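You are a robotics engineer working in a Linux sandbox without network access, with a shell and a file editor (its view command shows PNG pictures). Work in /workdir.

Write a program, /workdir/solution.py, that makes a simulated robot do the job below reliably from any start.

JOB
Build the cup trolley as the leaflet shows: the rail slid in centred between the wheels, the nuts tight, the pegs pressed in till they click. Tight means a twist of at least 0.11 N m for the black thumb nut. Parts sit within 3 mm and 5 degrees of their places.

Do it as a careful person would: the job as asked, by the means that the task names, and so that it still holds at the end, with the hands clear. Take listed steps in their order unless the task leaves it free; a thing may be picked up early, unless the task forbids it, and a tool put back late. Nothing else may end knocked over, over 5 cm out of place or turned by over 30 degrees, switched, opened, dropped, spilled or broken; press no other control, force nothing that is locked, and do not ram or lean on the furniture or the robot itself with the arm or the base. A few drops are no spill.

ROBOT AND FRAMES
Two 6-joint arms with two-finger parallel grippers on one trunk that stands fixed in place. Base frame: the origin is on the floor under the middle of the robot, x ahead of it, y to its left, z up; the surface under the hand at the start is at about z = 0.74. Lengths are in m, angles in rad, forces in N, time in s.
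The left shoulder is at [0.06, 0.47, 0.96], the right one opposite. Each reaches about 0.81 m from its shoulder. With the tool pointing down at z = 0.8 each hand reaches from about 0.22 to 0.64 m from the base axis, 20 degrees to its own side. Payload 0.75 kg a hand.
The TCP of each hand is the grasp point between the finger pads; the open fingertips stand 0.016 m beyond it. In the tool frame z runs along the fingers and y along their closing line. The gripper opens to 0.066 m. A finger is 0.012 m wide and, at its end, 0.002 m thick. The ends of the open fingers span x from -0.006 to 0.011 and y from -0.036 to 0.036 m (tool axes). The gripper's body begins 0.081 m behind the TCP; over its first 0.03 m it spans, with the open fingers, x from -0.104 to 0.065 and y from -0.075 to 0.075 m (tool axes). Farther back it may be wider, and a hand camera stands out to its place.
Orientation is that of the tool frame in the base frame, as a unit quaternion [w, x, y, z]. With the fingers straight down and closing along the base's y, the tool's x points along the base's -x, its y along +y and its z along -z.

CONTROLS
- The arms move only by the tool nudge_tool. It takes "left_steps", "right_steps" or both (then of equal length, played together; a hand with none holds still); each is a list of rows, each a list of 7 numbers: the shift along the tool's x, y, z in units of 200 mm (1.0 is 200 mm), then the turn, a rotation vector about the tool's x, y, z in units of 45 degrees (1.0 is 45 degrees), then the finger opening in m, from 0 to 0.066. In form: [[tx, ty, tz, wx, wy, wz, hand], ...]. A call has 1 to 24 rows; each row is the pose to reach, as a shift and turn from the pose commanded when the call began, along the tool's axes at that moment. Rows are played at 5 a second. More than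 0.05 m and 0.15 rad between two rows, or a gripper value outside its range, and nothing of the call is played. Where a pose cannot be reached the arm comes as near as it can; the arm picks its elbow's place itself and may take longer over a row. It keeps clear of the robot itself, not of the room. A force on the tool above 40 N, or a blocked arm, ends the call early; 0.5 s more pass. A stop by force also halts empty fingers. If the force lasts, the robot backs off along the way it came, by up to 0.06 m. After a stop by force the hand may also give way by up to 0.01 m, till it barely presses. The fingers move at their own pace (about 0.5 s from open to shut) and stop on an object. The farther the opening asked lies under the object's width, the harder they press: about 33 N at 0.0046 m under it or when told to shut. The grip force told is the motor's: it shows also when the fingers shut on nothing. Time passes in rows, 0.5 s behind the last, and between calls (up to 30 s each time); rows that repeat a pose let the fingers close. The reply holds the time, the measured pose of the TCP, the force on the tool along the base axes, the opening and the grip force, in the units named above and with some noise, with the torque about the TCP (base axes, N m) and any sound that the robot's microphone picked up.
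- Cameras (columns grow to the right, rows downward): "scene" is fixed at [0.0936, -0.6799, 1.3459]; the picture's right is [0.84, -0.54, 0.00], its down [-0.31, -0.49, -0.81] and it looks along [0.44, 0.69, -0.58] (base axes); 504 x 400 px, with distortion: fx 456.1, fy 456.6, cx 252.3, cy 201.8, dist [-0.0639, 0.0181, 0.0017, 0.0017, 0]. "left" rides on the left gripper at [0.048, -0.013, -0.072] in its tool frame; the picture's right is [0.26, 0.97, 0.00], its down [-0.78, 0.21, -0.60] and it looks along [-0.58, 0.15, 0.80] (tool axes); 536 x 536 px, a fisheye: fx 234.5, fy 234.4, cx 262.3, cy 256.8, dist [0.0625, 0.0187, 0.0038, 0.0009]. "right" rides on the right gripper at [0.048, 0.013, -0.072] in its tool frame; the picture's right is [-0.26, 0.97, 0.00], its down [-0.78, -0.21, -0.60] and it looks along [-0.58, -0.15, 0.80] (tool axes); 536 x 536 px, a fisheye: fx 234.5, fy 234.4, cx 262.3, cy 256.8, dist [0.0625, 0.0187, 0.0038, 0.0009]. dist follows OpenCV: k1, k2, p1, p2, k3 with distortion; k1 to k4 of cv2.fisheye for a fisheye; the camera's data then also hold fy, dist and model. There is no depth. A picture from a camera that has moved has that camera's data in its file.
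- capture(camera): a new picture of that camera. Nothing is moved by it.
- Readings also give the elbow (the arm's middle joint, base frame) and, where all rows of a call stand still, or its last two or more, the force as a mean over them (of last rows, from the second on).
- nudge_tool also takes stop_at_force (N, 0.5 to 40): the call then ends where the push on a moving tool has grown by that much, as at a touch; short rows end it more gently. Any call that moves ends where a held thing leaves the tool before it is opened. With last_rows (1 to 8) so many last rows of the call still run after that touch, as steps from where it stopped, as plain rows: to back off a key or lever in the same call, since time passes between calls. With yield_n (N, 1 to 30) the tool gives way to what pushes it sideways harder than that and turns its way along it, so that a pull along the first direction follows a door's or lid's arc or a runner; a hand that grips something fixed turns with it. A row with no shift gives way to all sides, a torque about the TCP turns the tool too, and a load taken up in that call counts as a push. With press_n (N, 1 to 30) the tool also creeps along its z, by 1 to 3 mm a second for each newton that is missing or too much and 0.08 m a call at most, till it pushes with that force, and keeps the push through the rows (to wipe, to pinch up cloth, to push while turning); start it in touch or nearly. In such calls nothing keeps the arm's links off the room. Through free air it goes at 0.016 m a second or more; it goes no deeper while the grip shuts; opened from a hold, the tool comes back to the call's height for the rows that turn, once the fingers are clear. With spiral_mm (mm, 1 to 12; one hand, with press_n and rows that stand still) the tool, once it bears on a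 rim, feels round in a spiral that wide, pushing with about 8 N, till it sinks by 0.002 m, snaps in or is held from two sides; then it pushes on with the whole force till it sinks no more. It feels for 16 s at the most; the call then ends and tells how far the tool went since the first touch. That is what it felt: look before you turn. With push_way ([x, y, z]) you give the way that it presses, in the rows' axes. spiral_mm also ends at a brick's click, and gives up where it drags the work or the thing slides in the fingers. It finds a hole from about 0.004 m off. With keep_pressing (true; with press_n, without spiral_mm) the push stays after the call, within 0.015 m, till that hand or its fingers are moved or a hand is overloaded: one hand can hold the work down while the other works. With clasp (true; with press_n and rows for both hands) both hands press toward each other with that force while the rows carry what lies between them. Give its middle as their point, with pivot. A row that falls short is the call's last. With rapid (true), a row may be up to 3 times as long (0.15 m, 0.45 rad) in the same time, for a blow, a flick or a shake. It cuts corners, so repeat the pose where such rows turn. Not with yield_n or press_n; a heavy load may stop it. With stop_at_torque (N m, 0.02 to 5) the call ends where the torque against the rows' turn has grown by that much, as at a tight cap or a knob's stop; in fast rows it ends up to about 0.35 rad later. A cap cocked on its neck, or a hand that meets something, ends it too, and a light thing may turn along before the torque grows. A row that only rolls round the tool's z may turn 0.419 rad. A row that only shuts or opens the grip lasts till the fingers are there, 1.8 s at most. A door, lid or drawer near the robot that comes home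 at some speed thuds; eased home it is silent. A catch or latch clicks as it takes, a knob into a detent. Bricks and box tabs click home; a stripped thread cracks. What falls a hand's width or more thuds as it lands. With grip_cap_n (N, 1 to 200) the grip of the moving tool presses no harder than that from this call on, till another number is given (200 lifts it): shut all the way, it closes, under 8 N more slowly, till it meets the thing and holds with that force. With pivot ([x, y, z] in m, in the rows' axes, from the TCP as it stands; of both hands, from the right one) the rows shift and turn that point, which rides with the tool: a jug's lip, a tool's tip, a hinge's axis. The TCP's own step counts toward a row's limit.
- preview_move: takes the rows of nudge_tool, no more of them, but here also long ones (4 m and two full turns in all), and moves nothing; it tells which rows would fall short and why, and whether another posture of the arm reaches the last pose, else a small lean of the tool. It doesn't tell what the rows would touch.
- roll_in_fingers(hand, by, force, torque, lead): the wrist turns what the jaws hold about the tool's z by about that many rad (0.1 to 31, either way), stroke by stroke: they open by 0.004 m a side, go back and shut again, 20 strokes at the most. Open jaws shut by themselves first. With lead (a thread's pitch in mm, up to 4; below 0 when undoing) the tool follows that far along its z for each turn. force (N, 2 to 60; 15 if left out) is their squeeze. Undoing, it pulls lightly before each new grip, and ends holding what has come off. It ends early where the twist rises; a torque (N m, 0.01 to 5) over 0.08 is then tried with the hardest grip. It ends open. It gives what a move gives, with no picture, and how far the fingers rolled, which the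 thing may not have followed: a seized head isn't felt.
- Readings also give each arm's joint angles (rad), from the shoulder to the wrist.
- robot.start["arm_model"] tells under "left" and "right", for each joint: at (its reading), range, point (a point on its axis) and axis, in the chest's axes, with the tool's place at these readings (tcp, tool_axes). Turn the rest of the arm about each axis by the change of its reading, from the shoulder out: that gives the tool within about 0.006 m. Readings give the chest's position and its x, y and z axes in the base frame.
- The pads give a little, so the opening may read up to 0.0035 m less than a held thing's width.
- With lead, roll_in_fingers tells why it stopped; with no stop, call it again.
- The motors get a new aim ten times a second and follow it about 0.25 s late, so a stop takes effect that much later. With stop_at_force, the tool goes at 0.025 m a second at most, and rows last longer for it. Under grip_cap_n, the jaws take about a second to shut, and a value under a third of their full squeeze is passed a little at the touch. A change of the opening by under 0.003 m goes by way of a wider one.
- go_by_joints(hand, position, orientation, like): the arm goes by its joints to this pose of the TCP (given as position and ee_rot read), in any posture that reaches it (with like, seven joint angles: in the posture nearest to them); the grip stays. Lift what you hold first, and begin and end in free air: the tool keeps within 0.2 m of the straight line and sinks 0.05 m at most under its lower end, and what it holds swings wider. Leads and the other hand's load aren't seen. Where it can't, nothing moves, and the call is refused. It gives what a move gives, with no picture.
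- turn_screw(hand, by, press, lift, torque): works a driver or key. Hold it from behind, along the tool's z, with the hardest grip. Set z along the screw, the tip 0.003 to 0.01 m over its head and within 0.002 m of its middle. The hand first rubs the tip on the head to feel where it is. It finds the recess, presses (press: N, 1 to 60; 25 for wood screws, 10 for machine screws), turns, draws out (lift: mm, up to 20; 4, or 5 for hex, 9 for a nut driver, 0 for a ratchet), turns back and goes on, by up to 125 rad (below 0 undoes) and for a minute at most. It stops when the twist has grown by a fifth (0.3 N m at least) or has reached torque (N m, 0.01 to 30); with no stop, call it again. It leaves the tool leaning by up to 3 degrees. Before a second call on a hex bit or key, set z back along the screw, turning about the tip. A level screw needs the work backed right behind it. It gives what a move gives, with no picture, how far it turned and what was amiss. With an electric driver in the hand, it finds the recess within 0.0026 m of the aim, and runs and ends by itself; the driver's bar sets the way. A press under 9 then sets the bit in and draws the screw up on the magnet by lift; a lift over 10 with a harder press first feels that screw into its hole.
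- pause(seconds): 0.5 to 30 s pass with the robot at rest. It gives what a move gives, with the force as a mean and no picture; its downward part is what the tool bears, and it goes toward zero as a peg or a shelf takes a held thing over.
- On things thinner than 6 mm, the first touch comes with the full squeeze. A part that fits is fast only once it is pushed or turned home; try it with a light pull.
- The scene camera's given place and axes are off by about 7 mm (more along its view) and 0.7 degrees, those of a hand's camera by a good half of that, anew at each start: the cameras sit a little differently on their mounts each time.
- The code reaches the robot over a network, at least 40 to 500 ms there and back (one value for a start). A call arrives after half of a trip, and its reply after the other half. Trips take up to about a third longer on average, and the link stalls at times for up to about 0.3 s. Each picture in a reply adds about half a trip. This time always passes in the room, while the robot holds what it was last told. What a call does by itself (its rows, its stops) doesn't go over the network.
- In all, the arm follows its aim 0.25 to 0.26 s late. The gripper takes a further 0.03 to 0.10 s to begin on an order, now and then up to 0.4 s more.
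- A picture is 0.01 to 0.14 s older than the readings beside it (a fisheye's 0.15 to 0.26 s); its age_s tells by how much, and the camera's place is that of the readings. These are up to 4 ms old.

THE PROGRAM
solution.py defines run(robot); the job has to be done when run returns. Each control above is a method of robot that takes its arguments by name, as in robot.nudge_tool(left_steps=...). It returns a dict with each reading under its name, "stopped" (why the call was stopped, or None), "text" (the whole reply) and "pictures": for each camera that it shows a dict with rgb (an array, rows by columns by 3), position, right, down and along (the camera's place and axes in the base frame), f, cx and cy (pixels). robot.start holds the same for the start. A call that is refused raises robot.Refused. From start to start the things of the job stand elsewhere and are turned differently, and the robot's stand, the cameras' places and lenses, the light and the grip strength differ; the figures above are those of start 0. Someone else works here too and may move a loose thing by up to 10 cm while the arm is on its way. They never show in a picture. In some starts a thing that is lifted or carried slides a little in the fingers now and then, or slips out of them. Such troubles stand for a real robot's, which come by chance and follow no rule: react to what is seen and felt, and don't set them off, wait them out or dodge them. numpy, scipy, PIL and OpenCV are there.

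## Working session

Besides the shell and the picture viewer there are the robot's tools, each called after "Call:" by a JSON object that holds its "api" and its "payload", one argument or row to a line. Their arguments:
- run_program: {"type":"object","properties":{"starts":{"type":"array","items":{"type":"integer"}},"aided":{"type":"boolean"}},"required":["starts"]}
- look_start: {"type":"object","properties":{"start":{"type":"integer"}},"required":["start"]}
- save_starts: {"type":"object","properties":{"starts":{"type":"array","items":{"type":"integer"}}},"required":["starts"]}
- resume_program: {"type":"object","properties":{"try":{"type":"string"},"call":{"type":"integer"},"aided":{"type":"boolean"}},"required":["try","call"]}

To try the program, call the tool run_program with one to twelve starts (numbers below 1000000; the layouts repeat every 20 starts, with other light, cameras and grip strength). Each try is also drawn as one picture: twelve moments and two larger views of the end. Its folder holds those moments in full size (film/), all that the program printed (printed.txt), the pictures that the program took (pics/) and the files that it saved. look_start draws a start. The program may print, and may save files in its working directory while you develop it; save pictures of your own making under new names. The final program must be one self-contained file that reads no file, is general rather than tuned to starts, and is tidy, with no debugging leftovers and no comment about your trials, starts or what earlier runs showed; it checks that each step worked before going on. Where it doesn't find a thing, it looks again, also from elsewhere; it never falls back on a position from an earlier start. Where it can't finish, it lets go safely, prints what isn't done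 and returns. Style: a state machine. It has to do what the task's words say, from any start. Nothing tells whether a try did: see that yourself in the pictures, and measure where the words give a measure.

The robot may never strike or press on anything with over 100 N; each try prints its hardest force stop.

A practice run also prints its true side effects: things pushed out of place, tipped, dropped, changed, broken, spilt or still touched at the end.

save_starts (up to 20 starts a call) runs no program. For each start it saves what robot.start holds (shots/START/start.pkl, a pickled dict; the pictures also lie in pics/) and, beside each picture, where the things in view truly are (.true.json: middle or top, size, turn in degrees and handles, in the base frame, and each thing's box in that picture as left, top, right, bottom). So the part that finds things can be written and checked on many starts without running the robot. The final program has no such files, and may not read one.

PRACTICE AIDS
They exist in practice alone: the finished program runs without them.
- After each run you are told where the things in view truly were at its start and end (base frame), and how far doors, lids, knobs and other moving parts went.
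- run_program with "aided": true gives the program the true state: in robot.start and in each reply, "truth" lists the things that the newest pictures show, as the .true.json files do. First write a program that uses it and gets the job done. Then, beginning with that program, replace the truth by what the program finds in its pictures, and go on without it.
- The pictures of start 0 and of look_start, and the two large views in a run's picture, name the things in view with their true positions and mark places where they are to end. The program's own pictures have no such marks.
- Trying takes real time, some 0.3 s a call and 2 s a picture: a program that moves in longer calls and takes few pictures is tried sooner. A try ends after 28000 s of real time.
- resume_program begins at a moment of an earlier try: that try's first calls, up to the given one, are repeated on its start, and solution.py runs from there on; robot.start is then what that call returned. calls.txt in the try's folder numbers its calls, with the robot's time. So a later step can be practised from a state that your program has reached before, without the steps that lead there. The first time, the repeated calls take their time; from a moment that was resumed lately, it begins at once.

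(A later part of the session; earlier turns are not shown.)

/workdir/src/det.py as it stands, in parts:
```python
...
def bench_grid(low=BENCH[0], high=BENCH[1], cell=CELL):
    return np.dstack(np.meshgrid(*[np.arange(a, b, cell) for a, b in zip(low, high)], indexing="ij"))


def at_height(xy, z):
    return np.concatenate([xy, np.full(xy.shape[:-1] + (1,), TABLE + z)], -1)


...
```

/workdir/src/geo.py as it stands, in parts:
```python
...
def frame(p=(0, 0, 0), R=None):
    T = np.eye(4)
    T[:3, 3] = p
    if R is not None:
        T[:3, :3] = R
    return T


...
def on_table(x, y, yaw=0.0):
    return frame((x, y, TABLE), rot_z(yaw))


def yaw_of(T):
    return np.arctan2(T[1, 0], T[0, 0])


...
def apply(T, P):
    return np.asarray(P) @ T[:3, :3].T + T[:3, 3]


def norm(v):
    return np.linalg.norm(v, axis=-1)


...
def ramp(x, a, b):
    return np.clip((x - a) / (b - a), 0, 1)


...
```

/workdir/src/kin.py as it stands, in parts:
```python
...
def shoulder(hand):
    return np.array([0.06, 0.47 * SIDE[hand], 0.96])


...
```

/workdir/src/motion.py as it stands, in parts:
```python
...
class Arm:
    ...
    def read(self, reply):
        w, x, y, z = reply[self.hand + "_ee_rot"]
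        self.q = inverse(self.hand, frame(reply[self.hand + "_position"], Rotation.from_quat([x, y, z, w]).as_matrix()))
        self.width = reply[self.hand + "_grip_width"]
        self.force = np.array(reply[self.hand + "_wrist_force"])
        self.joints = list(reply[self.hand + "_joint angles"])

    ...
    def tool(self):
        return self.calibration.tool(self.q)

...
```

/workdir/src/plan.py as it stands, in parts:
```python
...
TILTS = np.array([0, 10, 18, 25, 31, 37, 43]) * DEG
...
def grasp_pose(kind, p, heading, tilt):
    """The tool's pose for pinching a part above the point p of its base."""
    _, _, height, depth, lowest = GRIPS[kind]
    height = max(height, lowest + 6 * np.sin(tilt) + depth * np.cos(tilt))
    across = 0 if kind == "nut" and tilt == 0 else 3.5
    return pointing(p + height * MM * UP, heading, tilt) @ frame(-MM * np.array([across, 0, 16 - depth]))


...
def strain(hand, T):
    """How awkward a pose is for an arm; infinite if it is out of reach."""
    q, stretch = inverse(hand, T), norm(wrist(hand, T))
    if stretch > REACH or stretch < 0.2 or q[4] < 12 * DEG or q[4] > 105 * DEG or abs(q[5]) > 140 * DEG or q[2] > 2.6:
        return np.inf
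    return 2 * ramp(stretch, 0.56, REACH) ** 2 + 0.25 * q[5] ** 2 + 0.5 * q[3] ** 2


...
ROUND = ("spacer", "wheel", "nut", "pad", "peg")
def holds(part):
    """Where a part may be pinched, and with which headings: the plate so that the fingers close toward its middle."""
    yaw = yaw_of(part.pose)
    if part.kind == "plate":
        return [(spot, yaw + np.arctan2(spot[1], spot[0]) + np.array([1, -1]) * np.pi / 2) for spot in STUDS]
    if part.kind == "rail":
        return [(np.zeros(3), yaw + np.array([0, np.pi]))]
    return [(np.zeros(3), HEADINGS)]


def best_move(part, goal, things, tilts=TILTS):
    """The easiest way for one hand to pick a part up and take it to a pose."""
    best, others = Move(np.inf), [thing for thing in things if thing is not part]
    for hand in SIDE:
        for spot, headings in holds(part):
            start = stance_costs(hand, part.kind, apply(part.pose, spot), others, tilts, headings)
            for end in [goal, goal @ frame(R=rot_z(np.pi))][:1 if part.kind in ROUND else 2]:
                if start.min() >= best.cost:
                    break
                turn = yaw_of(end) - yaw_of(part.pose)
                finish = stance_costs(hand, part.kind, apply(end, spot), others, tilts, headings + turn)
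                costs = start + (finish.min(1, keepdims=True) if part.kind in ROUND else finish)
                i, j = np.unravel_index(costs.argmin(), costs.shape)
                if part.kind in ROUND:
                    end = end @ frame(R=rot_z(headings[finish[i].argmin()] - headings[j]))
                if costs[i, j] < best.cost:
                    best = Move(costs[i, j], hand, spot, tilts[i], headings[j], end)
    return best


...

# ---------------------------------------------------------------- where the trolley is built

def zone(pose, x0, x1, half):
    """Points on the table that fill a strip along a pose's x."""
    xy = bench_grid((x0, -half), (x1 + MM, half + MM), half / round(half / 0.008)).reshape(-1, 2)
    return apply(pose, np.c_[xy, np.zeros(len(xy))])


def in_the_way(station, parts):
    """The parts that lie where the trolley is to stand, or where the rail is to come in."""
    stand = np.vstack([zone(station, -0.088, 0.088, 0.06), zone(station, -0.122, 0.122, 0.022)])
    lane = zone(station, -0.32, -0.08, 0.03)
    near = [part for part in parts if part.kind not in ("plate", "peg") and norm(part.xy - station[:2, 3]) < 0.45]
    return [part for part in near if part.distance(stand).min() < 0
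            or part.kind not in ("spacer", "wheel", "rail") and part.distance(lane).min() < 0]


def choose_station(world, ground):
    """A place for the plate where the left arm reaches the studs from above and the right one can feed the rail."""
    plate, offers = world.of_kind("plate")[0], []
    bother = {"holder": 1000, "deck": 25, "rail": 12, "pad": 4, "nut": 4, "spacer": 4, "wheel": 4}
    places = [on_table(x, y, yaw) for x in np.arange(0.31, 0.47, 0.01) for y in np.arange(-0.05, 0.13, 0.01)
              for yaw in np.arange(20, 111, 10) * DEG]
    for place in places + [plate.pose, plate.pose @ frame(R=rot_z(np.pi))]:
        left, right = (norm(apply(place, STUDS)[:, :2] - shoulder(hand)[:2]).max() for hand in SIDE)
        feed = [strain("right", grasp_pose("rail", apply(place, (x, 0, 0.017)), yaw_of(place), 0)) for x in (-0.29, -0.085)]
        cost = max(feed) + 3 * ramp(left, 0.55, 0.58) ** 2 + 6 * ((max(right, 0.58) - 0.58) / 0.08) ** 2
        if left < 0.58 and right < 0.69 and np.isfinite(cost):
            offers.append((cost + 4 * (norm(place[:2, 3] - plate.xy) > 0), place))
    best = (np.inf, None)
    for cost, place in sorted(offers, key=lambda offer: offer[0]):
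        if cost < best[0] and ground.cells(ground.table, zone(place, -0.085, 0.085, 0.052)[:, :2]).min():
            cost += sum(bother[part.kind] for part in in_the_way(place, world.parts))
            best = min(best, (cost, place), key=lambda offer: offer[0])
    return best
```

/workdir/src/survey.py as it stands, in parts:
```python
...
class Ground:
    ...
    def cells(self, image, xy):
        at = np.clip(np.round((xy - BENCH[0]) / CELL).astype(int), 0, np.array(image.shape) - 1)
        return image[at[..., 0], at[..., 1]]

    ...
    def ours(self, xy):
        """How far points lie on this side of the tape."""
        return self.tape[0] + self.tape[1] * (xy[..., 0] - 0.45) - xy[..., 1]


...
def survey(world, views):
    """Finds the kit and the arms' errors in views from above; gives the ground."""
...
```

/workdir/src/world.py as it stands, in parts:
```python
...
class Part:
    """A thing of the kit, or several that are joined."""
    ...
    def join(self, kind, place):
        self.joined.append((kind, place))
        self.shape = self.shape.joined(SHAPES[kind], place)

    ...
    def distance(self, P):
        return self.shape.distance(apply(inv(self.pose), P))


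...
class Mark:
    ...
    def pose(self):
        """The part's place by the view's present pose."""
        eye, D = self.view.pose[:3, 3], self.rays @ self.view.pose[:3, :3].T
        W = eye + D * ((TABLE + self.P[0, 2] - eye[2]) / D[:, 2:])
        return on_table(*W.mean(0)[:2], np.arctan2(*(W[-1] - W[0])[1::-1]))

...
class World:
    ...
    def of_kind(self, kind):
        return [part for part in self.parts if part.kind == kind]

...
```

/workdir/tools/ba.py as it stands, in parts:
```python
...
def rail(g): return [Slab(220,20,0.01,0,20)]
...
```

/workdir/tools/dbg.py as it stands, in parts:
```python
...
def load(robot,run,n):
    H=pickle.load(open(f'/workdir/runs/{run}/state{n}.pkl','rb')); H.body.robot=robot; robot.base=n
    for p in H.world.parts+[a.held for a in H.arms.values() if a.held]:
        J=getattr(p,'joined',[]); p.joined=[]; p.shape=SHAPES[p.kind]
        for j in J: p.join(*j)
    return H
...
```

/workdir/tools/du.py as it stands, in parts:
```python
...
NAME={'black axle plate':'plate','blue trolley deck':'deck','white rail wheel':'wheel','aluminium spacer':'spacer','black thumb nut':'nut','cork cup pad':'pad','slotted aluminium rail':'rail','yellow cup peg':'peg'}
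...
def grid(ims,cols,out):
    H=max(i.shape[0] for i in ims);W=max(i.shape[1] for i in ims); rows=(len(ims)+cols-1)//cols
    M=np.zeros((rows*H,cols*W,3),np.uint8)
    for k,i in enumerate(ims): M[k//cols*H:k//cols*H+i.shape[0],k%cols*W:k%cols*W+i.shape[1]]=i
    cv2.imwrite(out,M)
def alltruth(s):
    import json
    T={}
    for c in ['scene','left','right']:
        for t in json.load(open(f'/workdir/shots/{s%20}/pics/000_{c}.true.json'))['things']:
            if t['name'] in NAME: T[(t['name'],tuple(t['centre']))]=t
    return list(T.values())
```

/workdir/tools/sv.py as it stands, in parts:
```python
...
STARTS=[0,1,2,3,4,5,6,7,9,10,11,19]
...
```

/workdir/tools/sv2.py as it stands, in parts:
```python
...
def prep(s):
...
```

View /workdir/v/a.png

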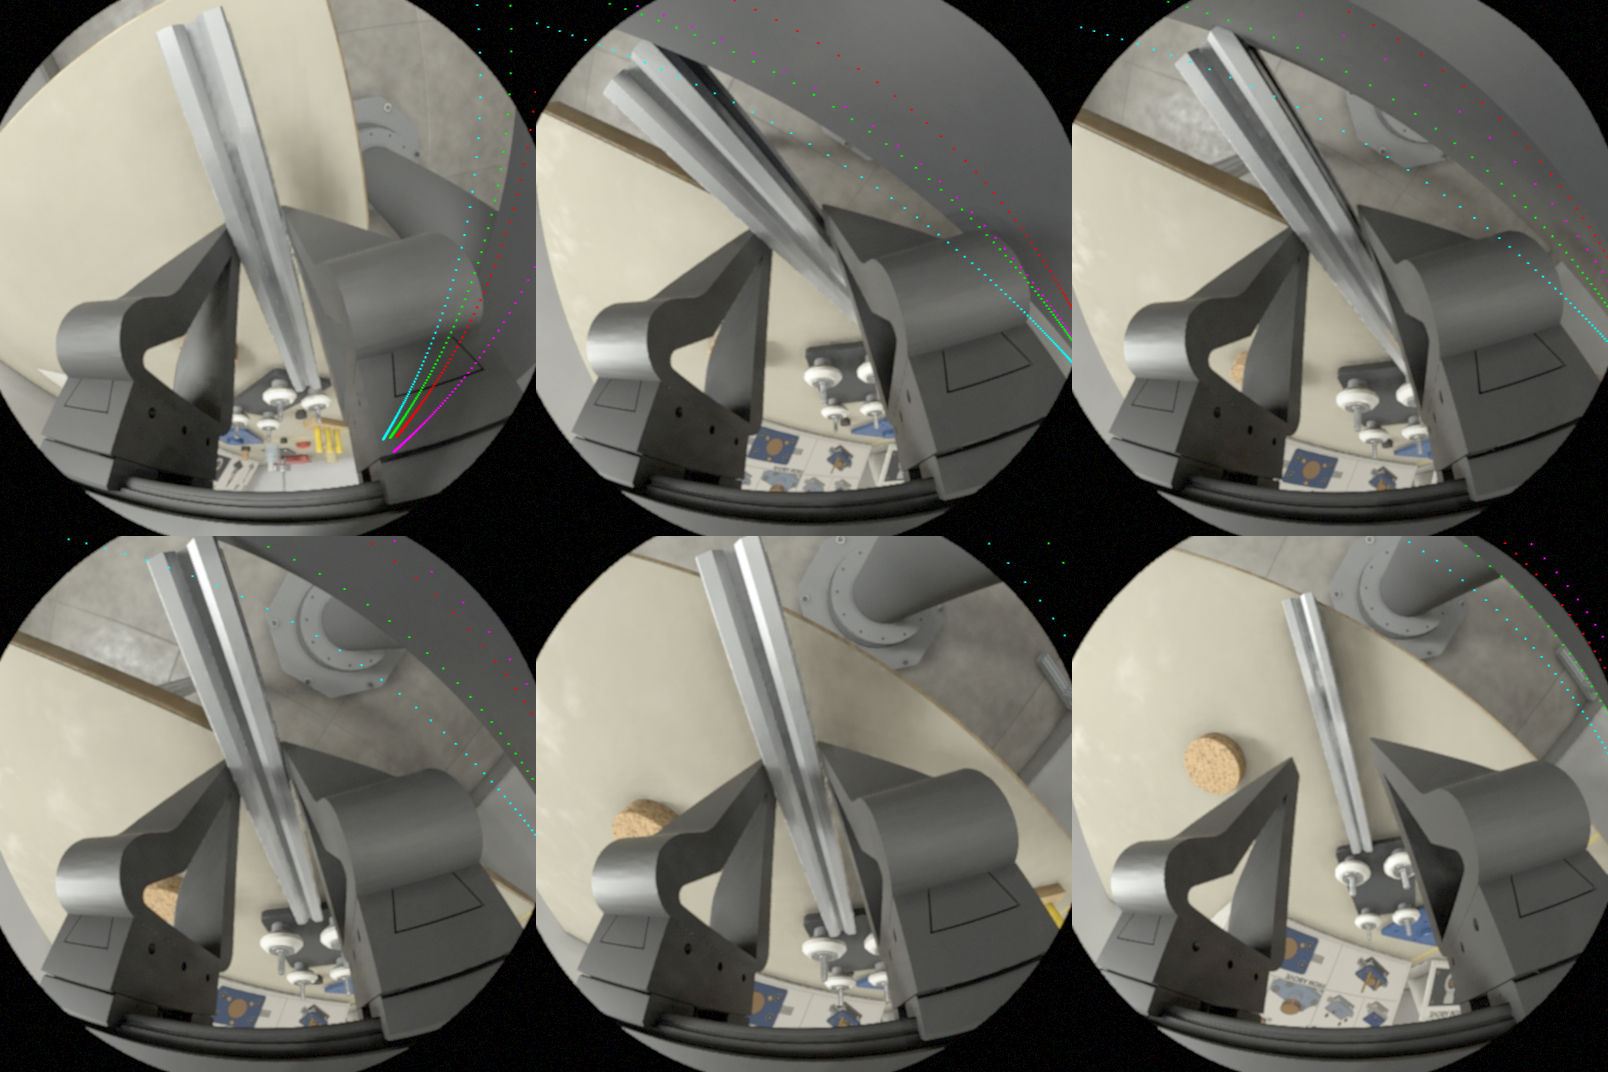

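```bash
cd /workdir; cat > tools/lay.py <<'E'
import sys; sys.path.insert(0,'/workdir/tools')
from du import *
R={}
for s in range(20):
    T=alltruth(s); d={}
    for t in T: d.setdefault(NAME[t['name']],[]).append(t); R.setdefault(NAME[t['name']],[]).append(t)
    f=lambda k:' '.join('%d,%d'%(t['centre'][0]*1e3,t['centre'][1]*1e3)+(' y%d'%t['yaw'] if k in('plate','deck','rail') else '') for t in d.get(k,[])[:3])
    print(s,'|'.join(k[:2]+' '+f(k) for k in ('plate','deck','rail','pad','peg')))
for k,T in R.items():
    c=np.array([t['centre'] for t in T]); dl=np.hypot(c[:,0]-.06,c[:,1]-.47); dr=np.hypot(c[:,0]-.06,c[:,1]+.47)
    print(k,len(T),c.min(0),c.max(0),'L',np.percentile(dl,[50,90,100]),'R',np.percentile(dr,[50,90,100]),'best',np.minimum(dl,dr).max().round(3),T[0].get('size'))
E
python tools/lay.py
```

```text
0 pl 455,20 y-63|de 580,231 y-102|ra 328,-228 y-78|pa 581,55|pe 
1 pl 550,-51 y23|de 560,205 y-101|ra 378,-294 y-122|pa 398,36|pe 
2 pl 512,-41 y-88|de 564,225 y64|ra 365,-273 y-60|pa 364,303|pe 
3 pl 494,4 y-86|de 517,272 y164|ra 389,-150 y-93|pa 267,-142|pe 
4 pl 531,-60 y-173|de 557,162 y83|ra 332,-289 y-119|pa 303,-25|pe 
5 pl 501,-38 y-48|de 533,235 y-106|ra 313,-252 y-80|pa 275,215|pe 
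6 pl 516,-93 y-102|de 563,164 y-80|ra 376,-324 y-98|pa 403,-50|pe 
7 pl 478,52 y171|de 568,234 y98|ra 397,-195 y100|pa 316,290|pe 
8 pl 478,-96 y-90|de 563,125 y5|ra 335,-298 y-122|pa 330,-94|pe 
9 pl 443,-59 y171|de 523,141 y-90|ra 288,-260 y-88|pa 258,-17|pe 
10 pl 523,-121 y-120|de 519,100 y-87|ra 309,-371 y-113|pa 286,-202|pe 
11 pl 429,26 y-173|de 539,260 y-93|ra 306,-216 y-94|pa 402,-122|pe 
12 pl 473,-45 y-156|de 511,174 y-90|ra 386,-272 y-74|pa 291,-48|pe 
13 pl 483,-122 y-91|de 567,159 y14|ra 355,-298 y-88|pa 336,244|pe 
14 pl 477,-96 y-98|de 617,197 y-124|ra 360,-229 y-98|pa 418,80|pe 
15 pl 589,-73 y99|de 575,200 y-172|ra 355,-246 y-118|pa 371,-57|pe 
16 pl 450,16 y-41|de 516,202 y-87|ra 294,-87 y-69|pa 375,351|pe 
17 pl 438,-264 y-93|de 563,35 y-124|ra 310,-312 y-83|pa 355,-68|pe 
18 pl 325,-29 y-169|de 518,131 y-96|ra 318,-210 y-116|pa 540,-77|pe 
19 pl 514,-20 y-131|de 504,198 y93|ra 303,-223 y89|pa 269,-57|pe 
plate 20 [ 0.33 -0.26  0.77] [0.59 0.05 0.77] L [0.68 0.75 0.83] R [0.62 0.65 0.67] best 0.661 [0.15, 0.084, 0.056]
spacer 80 [ 0.24 -0.45  0.74] [0.66 0.1  0.74] L [0.75 0.96 1.05] R [0.5  0.63 0.75] best 0.684 [0.017, 0.017, 0.009]
wheel 80 [ 0.38 -0.4   0.75] [ 0.69 -0.07  0.75] L [0.84 0.93 0.99] R [0.53 0.62 0.72] best 0.72 [0.036, 0.036, 0.016]
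rail 20 [ 0.29 -0.37  0.75] [ 0.4  -0.09  0.75] L [0.77 0.83 0.88] R [0.36 0.44 0.46] best 0.459 [0.22, 0.02, 0.02]
deck 20 [0.5  0.04 0.75] [0.62 0.27 0.75] L [0.57 0.61 0.67] R [0.81 0.87 0.87] best 0.665 [0.15, 0.102, 0.024]
pad 20 [ 0.26 -0.2   0.75] [0.58 0.35 0.75] L [0.57 0.69 0.73] R [0.53 0.8  0.88] best 0.666 [0.056, 0.056, 0.017]
nut 80 [ 0.28 -0.12  0.75] [0.56 0.35 0.75] L [0.49 0.61 0.69] R [0.69 0.81 0.9 ] best 0.673 [0.02, 0.02, 0.014]
```

```bash
cd /workdir; python - <<'E'
import re
s=open('src/plan.py').read()
i=s.index('# ---------------------------------------------------------------- where the trolley is built')
s=s[:i]+'''# ---------------------------------------------------------------- where the trolley is built

CHEST = 0.185
RAIL_GRIP, RAIL_START = 42 * MM, -0.197


def zone(pose, x0, x1, half):
    """Points on the table that fill a strip along a pose's x."""
    xy = bench_grid((x0, -half), (x1 + MM, half + MM), half / round(half / 0.008)).reshape(-1, 2)
    return apply(pose, np.c_[xy, np.zeros(len(xy))])


def stand(station, margin):
    """The table under the finished trolley."""
    return np.vstack([zone(station, -0.076 - margin, 0.076 + margin, 0.05 + margin),
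                      zone(station, -0.11 - margin, 0.11 + margin, 0.01 + margin)])


def lane(station, margin):
    """The table under the rail as it comes in."""
    return zone(station, RAIL_START - 0.11 - margin, -0.08, 0.02 + margin)


def in_the_way(station, parts, margin):
    """The parts that lie where the trolley is to stand, or would be left lying where the rail comes in."""
    near = [part for part in parts if part.kind not in ("plate", "peg") and norm(part.xy - station[:2, 3]) < 0.45]
    return [part for part in near if part.distance(stand(station, margin)).min() < 0
            or part.kind not in ("spacer", "wheel", "rail") and part.distance(lane(station, margin)).min() < 0]


def station_strain(station, margin):
    """How hard it is for the left arm to reach the studs from above, and for the right one to bring parts and rail."""
    left, right = (norm(apply(station, STUDS)[:, :2] - shoulder(hand)[:2]).max() for hand in SIDE)
    feed = [strain("right", grasp_pose("rail", apply(station, (x, 0, 0.019)), yaw_of(station), 0))
            for x in (RAIL_START - RAIL_GRIP, -0.08 + margin)]
    if left > 0.582 - margin or right > 0.70 - margin or lane(station, margin)[:, 0].min() < CHEST + 2 * margin:
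        return np.inf
    return max(feed) + 3 * ramp(left, 0.55, 0.58) ** 2 + 6 * ((max(right, 0.58) - 0.58) / 0.08) ** 2


def choose_station(world, ground):
    """The place for the plate that makes the work easiest."""
    bother = {"holder": np.inf, "deck": 25, "rail": 25, "pad": 3, "nut": 3, "spacer": 3, "wheel": 3}
    places = [on_table(x, y, yaw) for x in np.arange(0.30, 0.47, 0.01) for y in np.arange(-0.03, 0.17, 0.01)
              for yaw in np.arange(50, 131, 10) * DEG]
    best = (np.inf, None)
    for cost, place in sorted(((station_strain(place, 8 * MM), place) for place in places), key=lambda offer: offer[0]):
        inside = ground.cells(ground.inside, zone(place, -0.076, 0.076, 0.05)[:, :2]).min()
        cost += 6 * ramp(inside, 0.05, 0.015) ** 2
        if cost < best[0] and inside > 0.012:
            cost += sum(bother[part.kind] for part in in_the_way(place, world.parts, 14 * MM))
            cost += sum(3 * ramp(peg.distance(stand(place, 0)).min(), 0.05, 0.015) for peg in world.of_kind("peg"))
            best = min(best, (cost, place), key=lambda offer: offer[0])
    return best[1]
'''
s=s.replace('''        return [(np.zeros(3), yaw + np.array([0, np.pi]))]
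''','''        return [(np.array([-RAIL_GRIP, 0, 0]), np.array([yaw]))]
''').replace('''[:1 if part.kind in ROUND else 2]''','''[:1 + (part.kind in ("plate", "deck"))]''')
open('src/plan.py','w').write(s)
E
cat > tools/st1.py <<'E'
from sv2 import *
from plan import *
def draw(W,g,station=None,extra=()):
    im=np.dstack([g.table*120+g.bare*60]*3).astype(np.float32); im[...,2]+=g.walls*1000; P=at_height(g.xy,0)
    col=dict(plate=(40,40,40),deck=(200,80,0),rail=(255,255,200),holder=(0,140,220),pad=(60,120,180),nut=(0,0,0),spacer=(255,0,255),wheel=(255,255,255),peg=(0,255,255))
    for p in W.parts: im[p.distance(P)<0]=col[p.kind]
    im[np.abs(g.ours(g.xy))<0.002]=(0,255,255)
    if station is not None:
        L=apply(inv(station),P); d=SHAPES['plate'].distance(L); im[np.abs(d)<0.0012]=(0,255,0); im[(np.abs(np.abs(L[...,1])-0.01)<0.001)&(L[...,0]>-0.307)&(L[...,0]<0.11)]=(0,200,0)
    return np.clip(im,0,255).astype(np.uint8)[::-1,::-1].copy()
if __name__=='__main__':
  ims=[]
  for s in STARTS:
    W,V=prep(s); g=survey(W,V); t=time.time()
    for x in (-0.032,0,0.032): W.add(Part('peg',W.of_kind('holder')[0].pose@frame((x,0,0))))
    pickle.dump((W,g),open(f'/workdir/v/map{s}.pkl','wb'))
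    S=choose_station(W,g); t1=time.time(); blk=in_the_way(S,W.parts,0.014); pl=W.of_kind('plate')[0]
    m=best_move(pl,S,[p for p in W.parts if p not in blk]+[g])
    print(s,S[:2,3],round(yaw_of(S)/DEG),[p.kind for p in blk],[round(norm(apply(S,STUDS)[:, :2] - shoulder(h)[:2]).max(),3) for h in SIDE],round(t1-t,1),'move',round(m.cost,1),m.hand,m.tilt and round(m.tilt/DEG),round(time.time()-t1,1)); ims.append(draw(W,g,S))
  grid(ims,3,'/workdir/v/a.png')
E
cd tools; python st1.py
```

```text
0 [0.35 0.06] 110 ['nut'] [np.float64(0.563), np.float64(0.661)] 1.0 move 0.3 left 0.0 0.1
1 [0.33 0.06] 90 ['nut', 'pad'] [np.float64(0.552), np.float64(0.657)] 1.2 move 2.7 right 10 0.1
2 [0.32 0.03] 90 ['nut'] [np.float64(0.573), np.float64(0.625)] 1.0 move 1.1 right 0.0 0.1
3 [0.31 0.03] 110 ['nut', 'spacer'] [np.float64(0.566), np.float64(0.617)] 1.4 move 2.3 right 18 0.1Traceback (most recent call last):
  File "/workdir/tools/st1.py", line 17, in <module>
    S=choose_station(W,g); t1=time.time(); blk=in_the_way(S,W.parts,0.014); pl=W.of_kind('plate')[0]
                                               ~~~~~~~~~~^^^^^^^^^^^^^^^^^
  File "/workdir/src/plan.py", line 180, in in_the_way
    near = [part for part in parts if part.kind not in ("plate", "peg") and norm(part.xy - station[:2, 3]) < 0.45]
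                                                                                           ~~~~~~~^^^^^^^
TypeError: 'NoneType' object is not subscriptable
```

View /workdir/v/a.png

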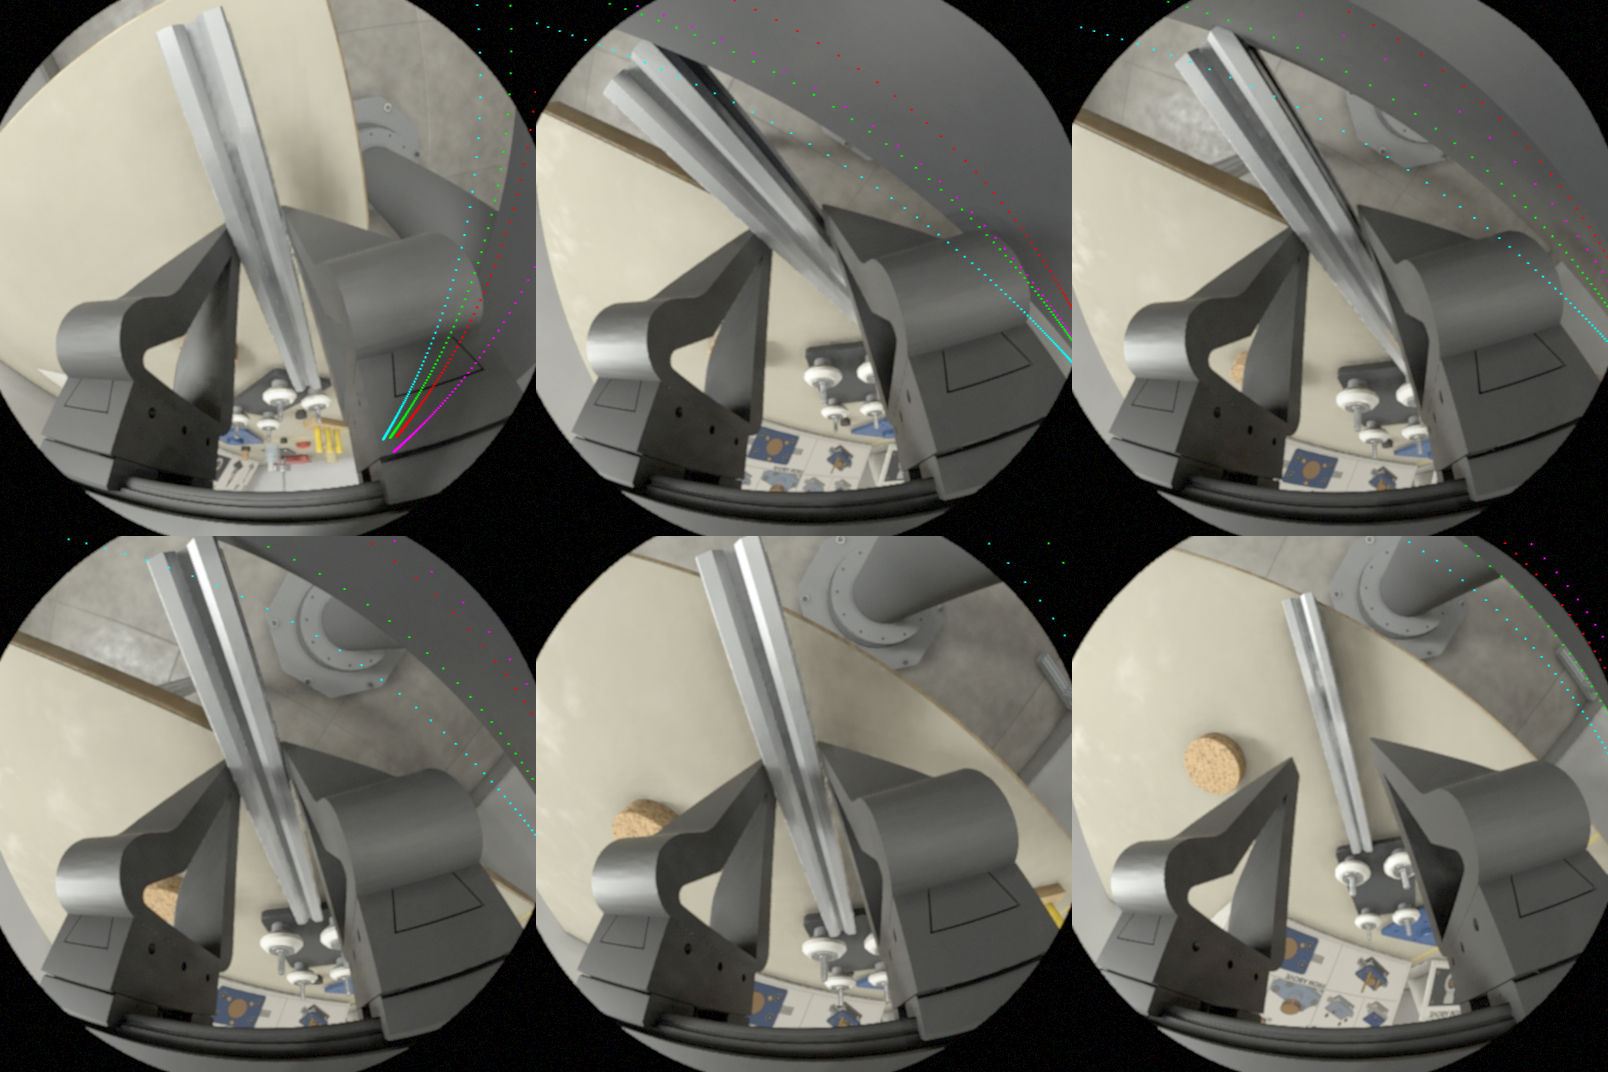

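```bash
cd /workdir/tools; cat > st2.py <<'E'
from st1 import *
ims=[]
for s in STARTS:
    W,V=prep(s); g=survey(W,V)
    for x in (-0.032,0,0.032): W.add(Part('peg',W.of_kind('holder')[0].pose@frame((x,0,0))))
    pickle.dump((W,g),open(f'/workdir/v/map{s}.pkl','wb'))
    h=W.of_kind('holder')[0]; print(s,h.xy*1e3,round(yaw_of(h.pose)/DEG)); S=choose_station(W,g)
    ims.append(cv2.resize(draw(W,g,S),None,fx=0.8,fy=0.8,interpolation=cv2.INTER_AREA))
grid(ims,3,'/workdir/v/a.png')
E
python st2.py
```

```text
0 [379.49 228.17] 111
1 [377.11 206.26] 91
2 [372.39 191.23] 88
3 [352.74 231.2 ] 80
4 [305.91 119.74] 88
5 [284.03 107.27] 98
6 [329.17  77.75] 109
7 [333.66 177.22] 95
9 [339.23 218.98] 83
10 [295.77 121.5 ] 83
11 [327.22 220.93] 120
19 [336.78 222.34] 75
```

View /workdir/v/a.png

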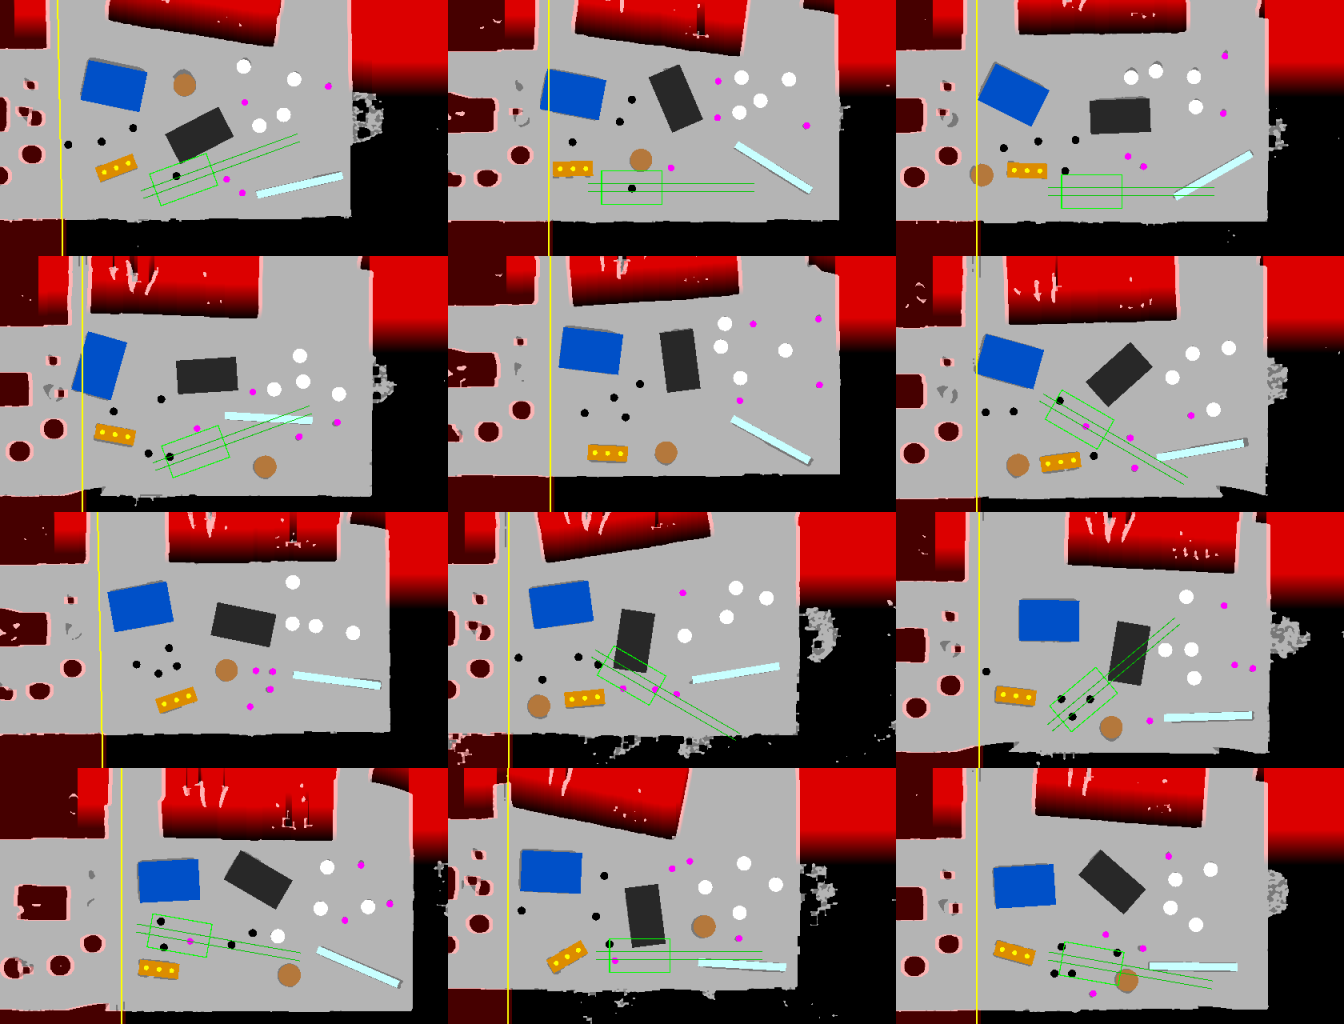

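```bash
cd /workdir; python - <<'E'
s=open('src/plan.py').read()
i=s.index('def station_strain'); j=s.index('def choose_station')
s=s[:i]+'''def lean_costs(hand, P, margin, most):
    """What it costs to tilt the tool so far that it reaches points."""
    far = norm(P[:, :2] - shoulder(hand)[:2]) + margin
    lean = np.arcsin(ramp(far, 0.582, 0.782))
    return np.where(lean <= most, 0.6 * ramp(far, 0.555, 0.582) + 2 * (lean / (30 * DEG)) ** 2, np.inf)


def station_strain(station, margin):
    """How hard the work is at a station: wheels and rail come from the right, nuts go on upright, pegs come from the left."""
    studs, around = apply(station, STUDS), apply(station, np.r_[PEG_HOLES, -PEG_HOLES])
    wheels = np.minimum(lean_costs("right", studs, margin, 34 * DEG), 3.5 + lean_costs("left", studs, margin, 30 * DEG))
    nuts = np.minimum(lean_costs("left", studs, margin, 0), 4 + lean_costs("right", studs, margin, 0))
    cost = 2 * wheels.sum() + nuts.sum() + lean_costs("left", around, margin, 25 * DEG).sum()
    if not np.isfinite(cost) or lane(station, margin)[:, 0].min() < CHEST + 2 * margin:
        return np.inf
    return cost + min(feed_strain(station, tilt, margin) for tilt in TILTS[:4])


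def feed_strain(station, tilt, margin):
    """How hard it is for the right arm to bring the rail in with a tilt of the tool."""
    return 4 * (tilt / (30 * DEG)) ** 2 + max(
        strain("right", grasp_pose("rail", apply(station, (x, 0, 0.019)), yaw_of(station), tilt))
        for x in (RAIL_START - RAIL_GRIP, -0.08 + margin))


'''+s[j:]
s=s.replace('''for x in np.arange(0.30, 0.47, 0.01) for y in np.arange(-0.03, 0.17, 0.01)
              for yaw in np.arange(50, 131, 10) * DEG]''','''for x in np.arange(0.30, 0.49, 0.01) for y in np.arange(-0.1, 0.19, 0.01)
              for yaw in np.arange(40, 151, 10) * DEG]''')
open('src/plan.py','w').write(s)
E
cd tools; cat > st2.py <<'E'
from st1 import *
ims=[]
for s in STARTS:
    W,g=pickle.load(open(f'/workdir/v/map{s}.pkl','rb')); t=time.time()
    S=choose_station(W,g); t1=time.time(); blk=in_the_way(S,W.parts,0.014); pl=W.of_kind('plate')[0]
    m=best_move(pl,S,[p for p in W.parts if p not in blk]+[g])
    print(s,S[:2,3],round(yaw_of(S)/DEG),'%.1f'%station_strain(S,0.008),[p.kind for p in blk],*[np.round(norm(apply(S,STUDS)[:, :2] - shoulder(h)[:2])*1e3) for h in SIDE],round(t1-t,1),'move',round(m.cost,1),m.hand,m.tilt and round(m.tilt/DEG))
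    ims.append(cv2.resize(draw(W,g,S),None,fx=0.6,fy=0.6,interpolation=cv2.INTER_AREA))
grid(ims,4,'/workdir/v/a.png')
E
python st2.py
```

```text
0 [0.36 0.06] 110 9.6 ['nut'] [447. 463. 556. 569.] [628. 666. 553. 595.] 3.4 move 0.3 left 0.0
1 [0.33 0.06] 90 7.2 ['nut', 'pad'] [430. 461. 526. 552.] [635. 657. 533. 559.] 4.9 move 2.7 right 10
2 [0.32 0.03] 90 4.6 ['nut'] [450. 479. 548. 573.] [603. 625. 502. 528.] 3.2 move 1.1 right 0.0
3 [0.31 0.03] 110 4.1 ['nut', 'spacer'] [447. 457. 558. 566.] [582. 617. 502. 543.] 3.9 move 2.3 right 18
4 [ 0.36 -0.03] 90 13.9 ['pad'] [522. 551. 620. 645.] [567. 594. 472. 504.] 5.1 move 1.1 right 0.0
5 [ 0.34 -0.04] 140 12.2 ['nut', 'spacer'] [541. 520. 643. 626.] [498. 548. 483. 535.] 8.5 move 0.8 right 10
6 [ 0.33 -0.08] 110 15.3 ['spacer', 'spacer', 'spacer', 'pad'] [555. 561. 666. 671.] [489. 529. 422. 467.] 7.6 move 0.6 right 10
7 [0.37 0.01] 70 10.7 ['spacer', 'spacer', 'spacer'] [502. 546. 570. 609.] [621. 632. 511. 524.] 6.8 move 0.8 left 0.0
9 [0.38 0.02] 70 11.8 ['nut'] [500. 545. 566. 606.] [635. 646. 525. 538.] 5.8 move 0.5 right 0.0
10 [ 0.33 -0.05] 130 12.3 ['nut', 'nut'] [538. 526. 646. 636.] [495. 543. 460. 511.] 7.0 move 0.1 right 0.0
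11 [0.39 0.02] 60 13.0 [] [513. 563. 560. 606.] [646. 649. 534. 538.] 3.6 move 0.4 left 0.0
19 [0.35 0.04] 70 6.9 ['nut', 'spacer', 'pad', 'nut'] [466. 510. 534. 573.] [639. 646. 527. 537.] 7.8 move 1.5 right 10
```

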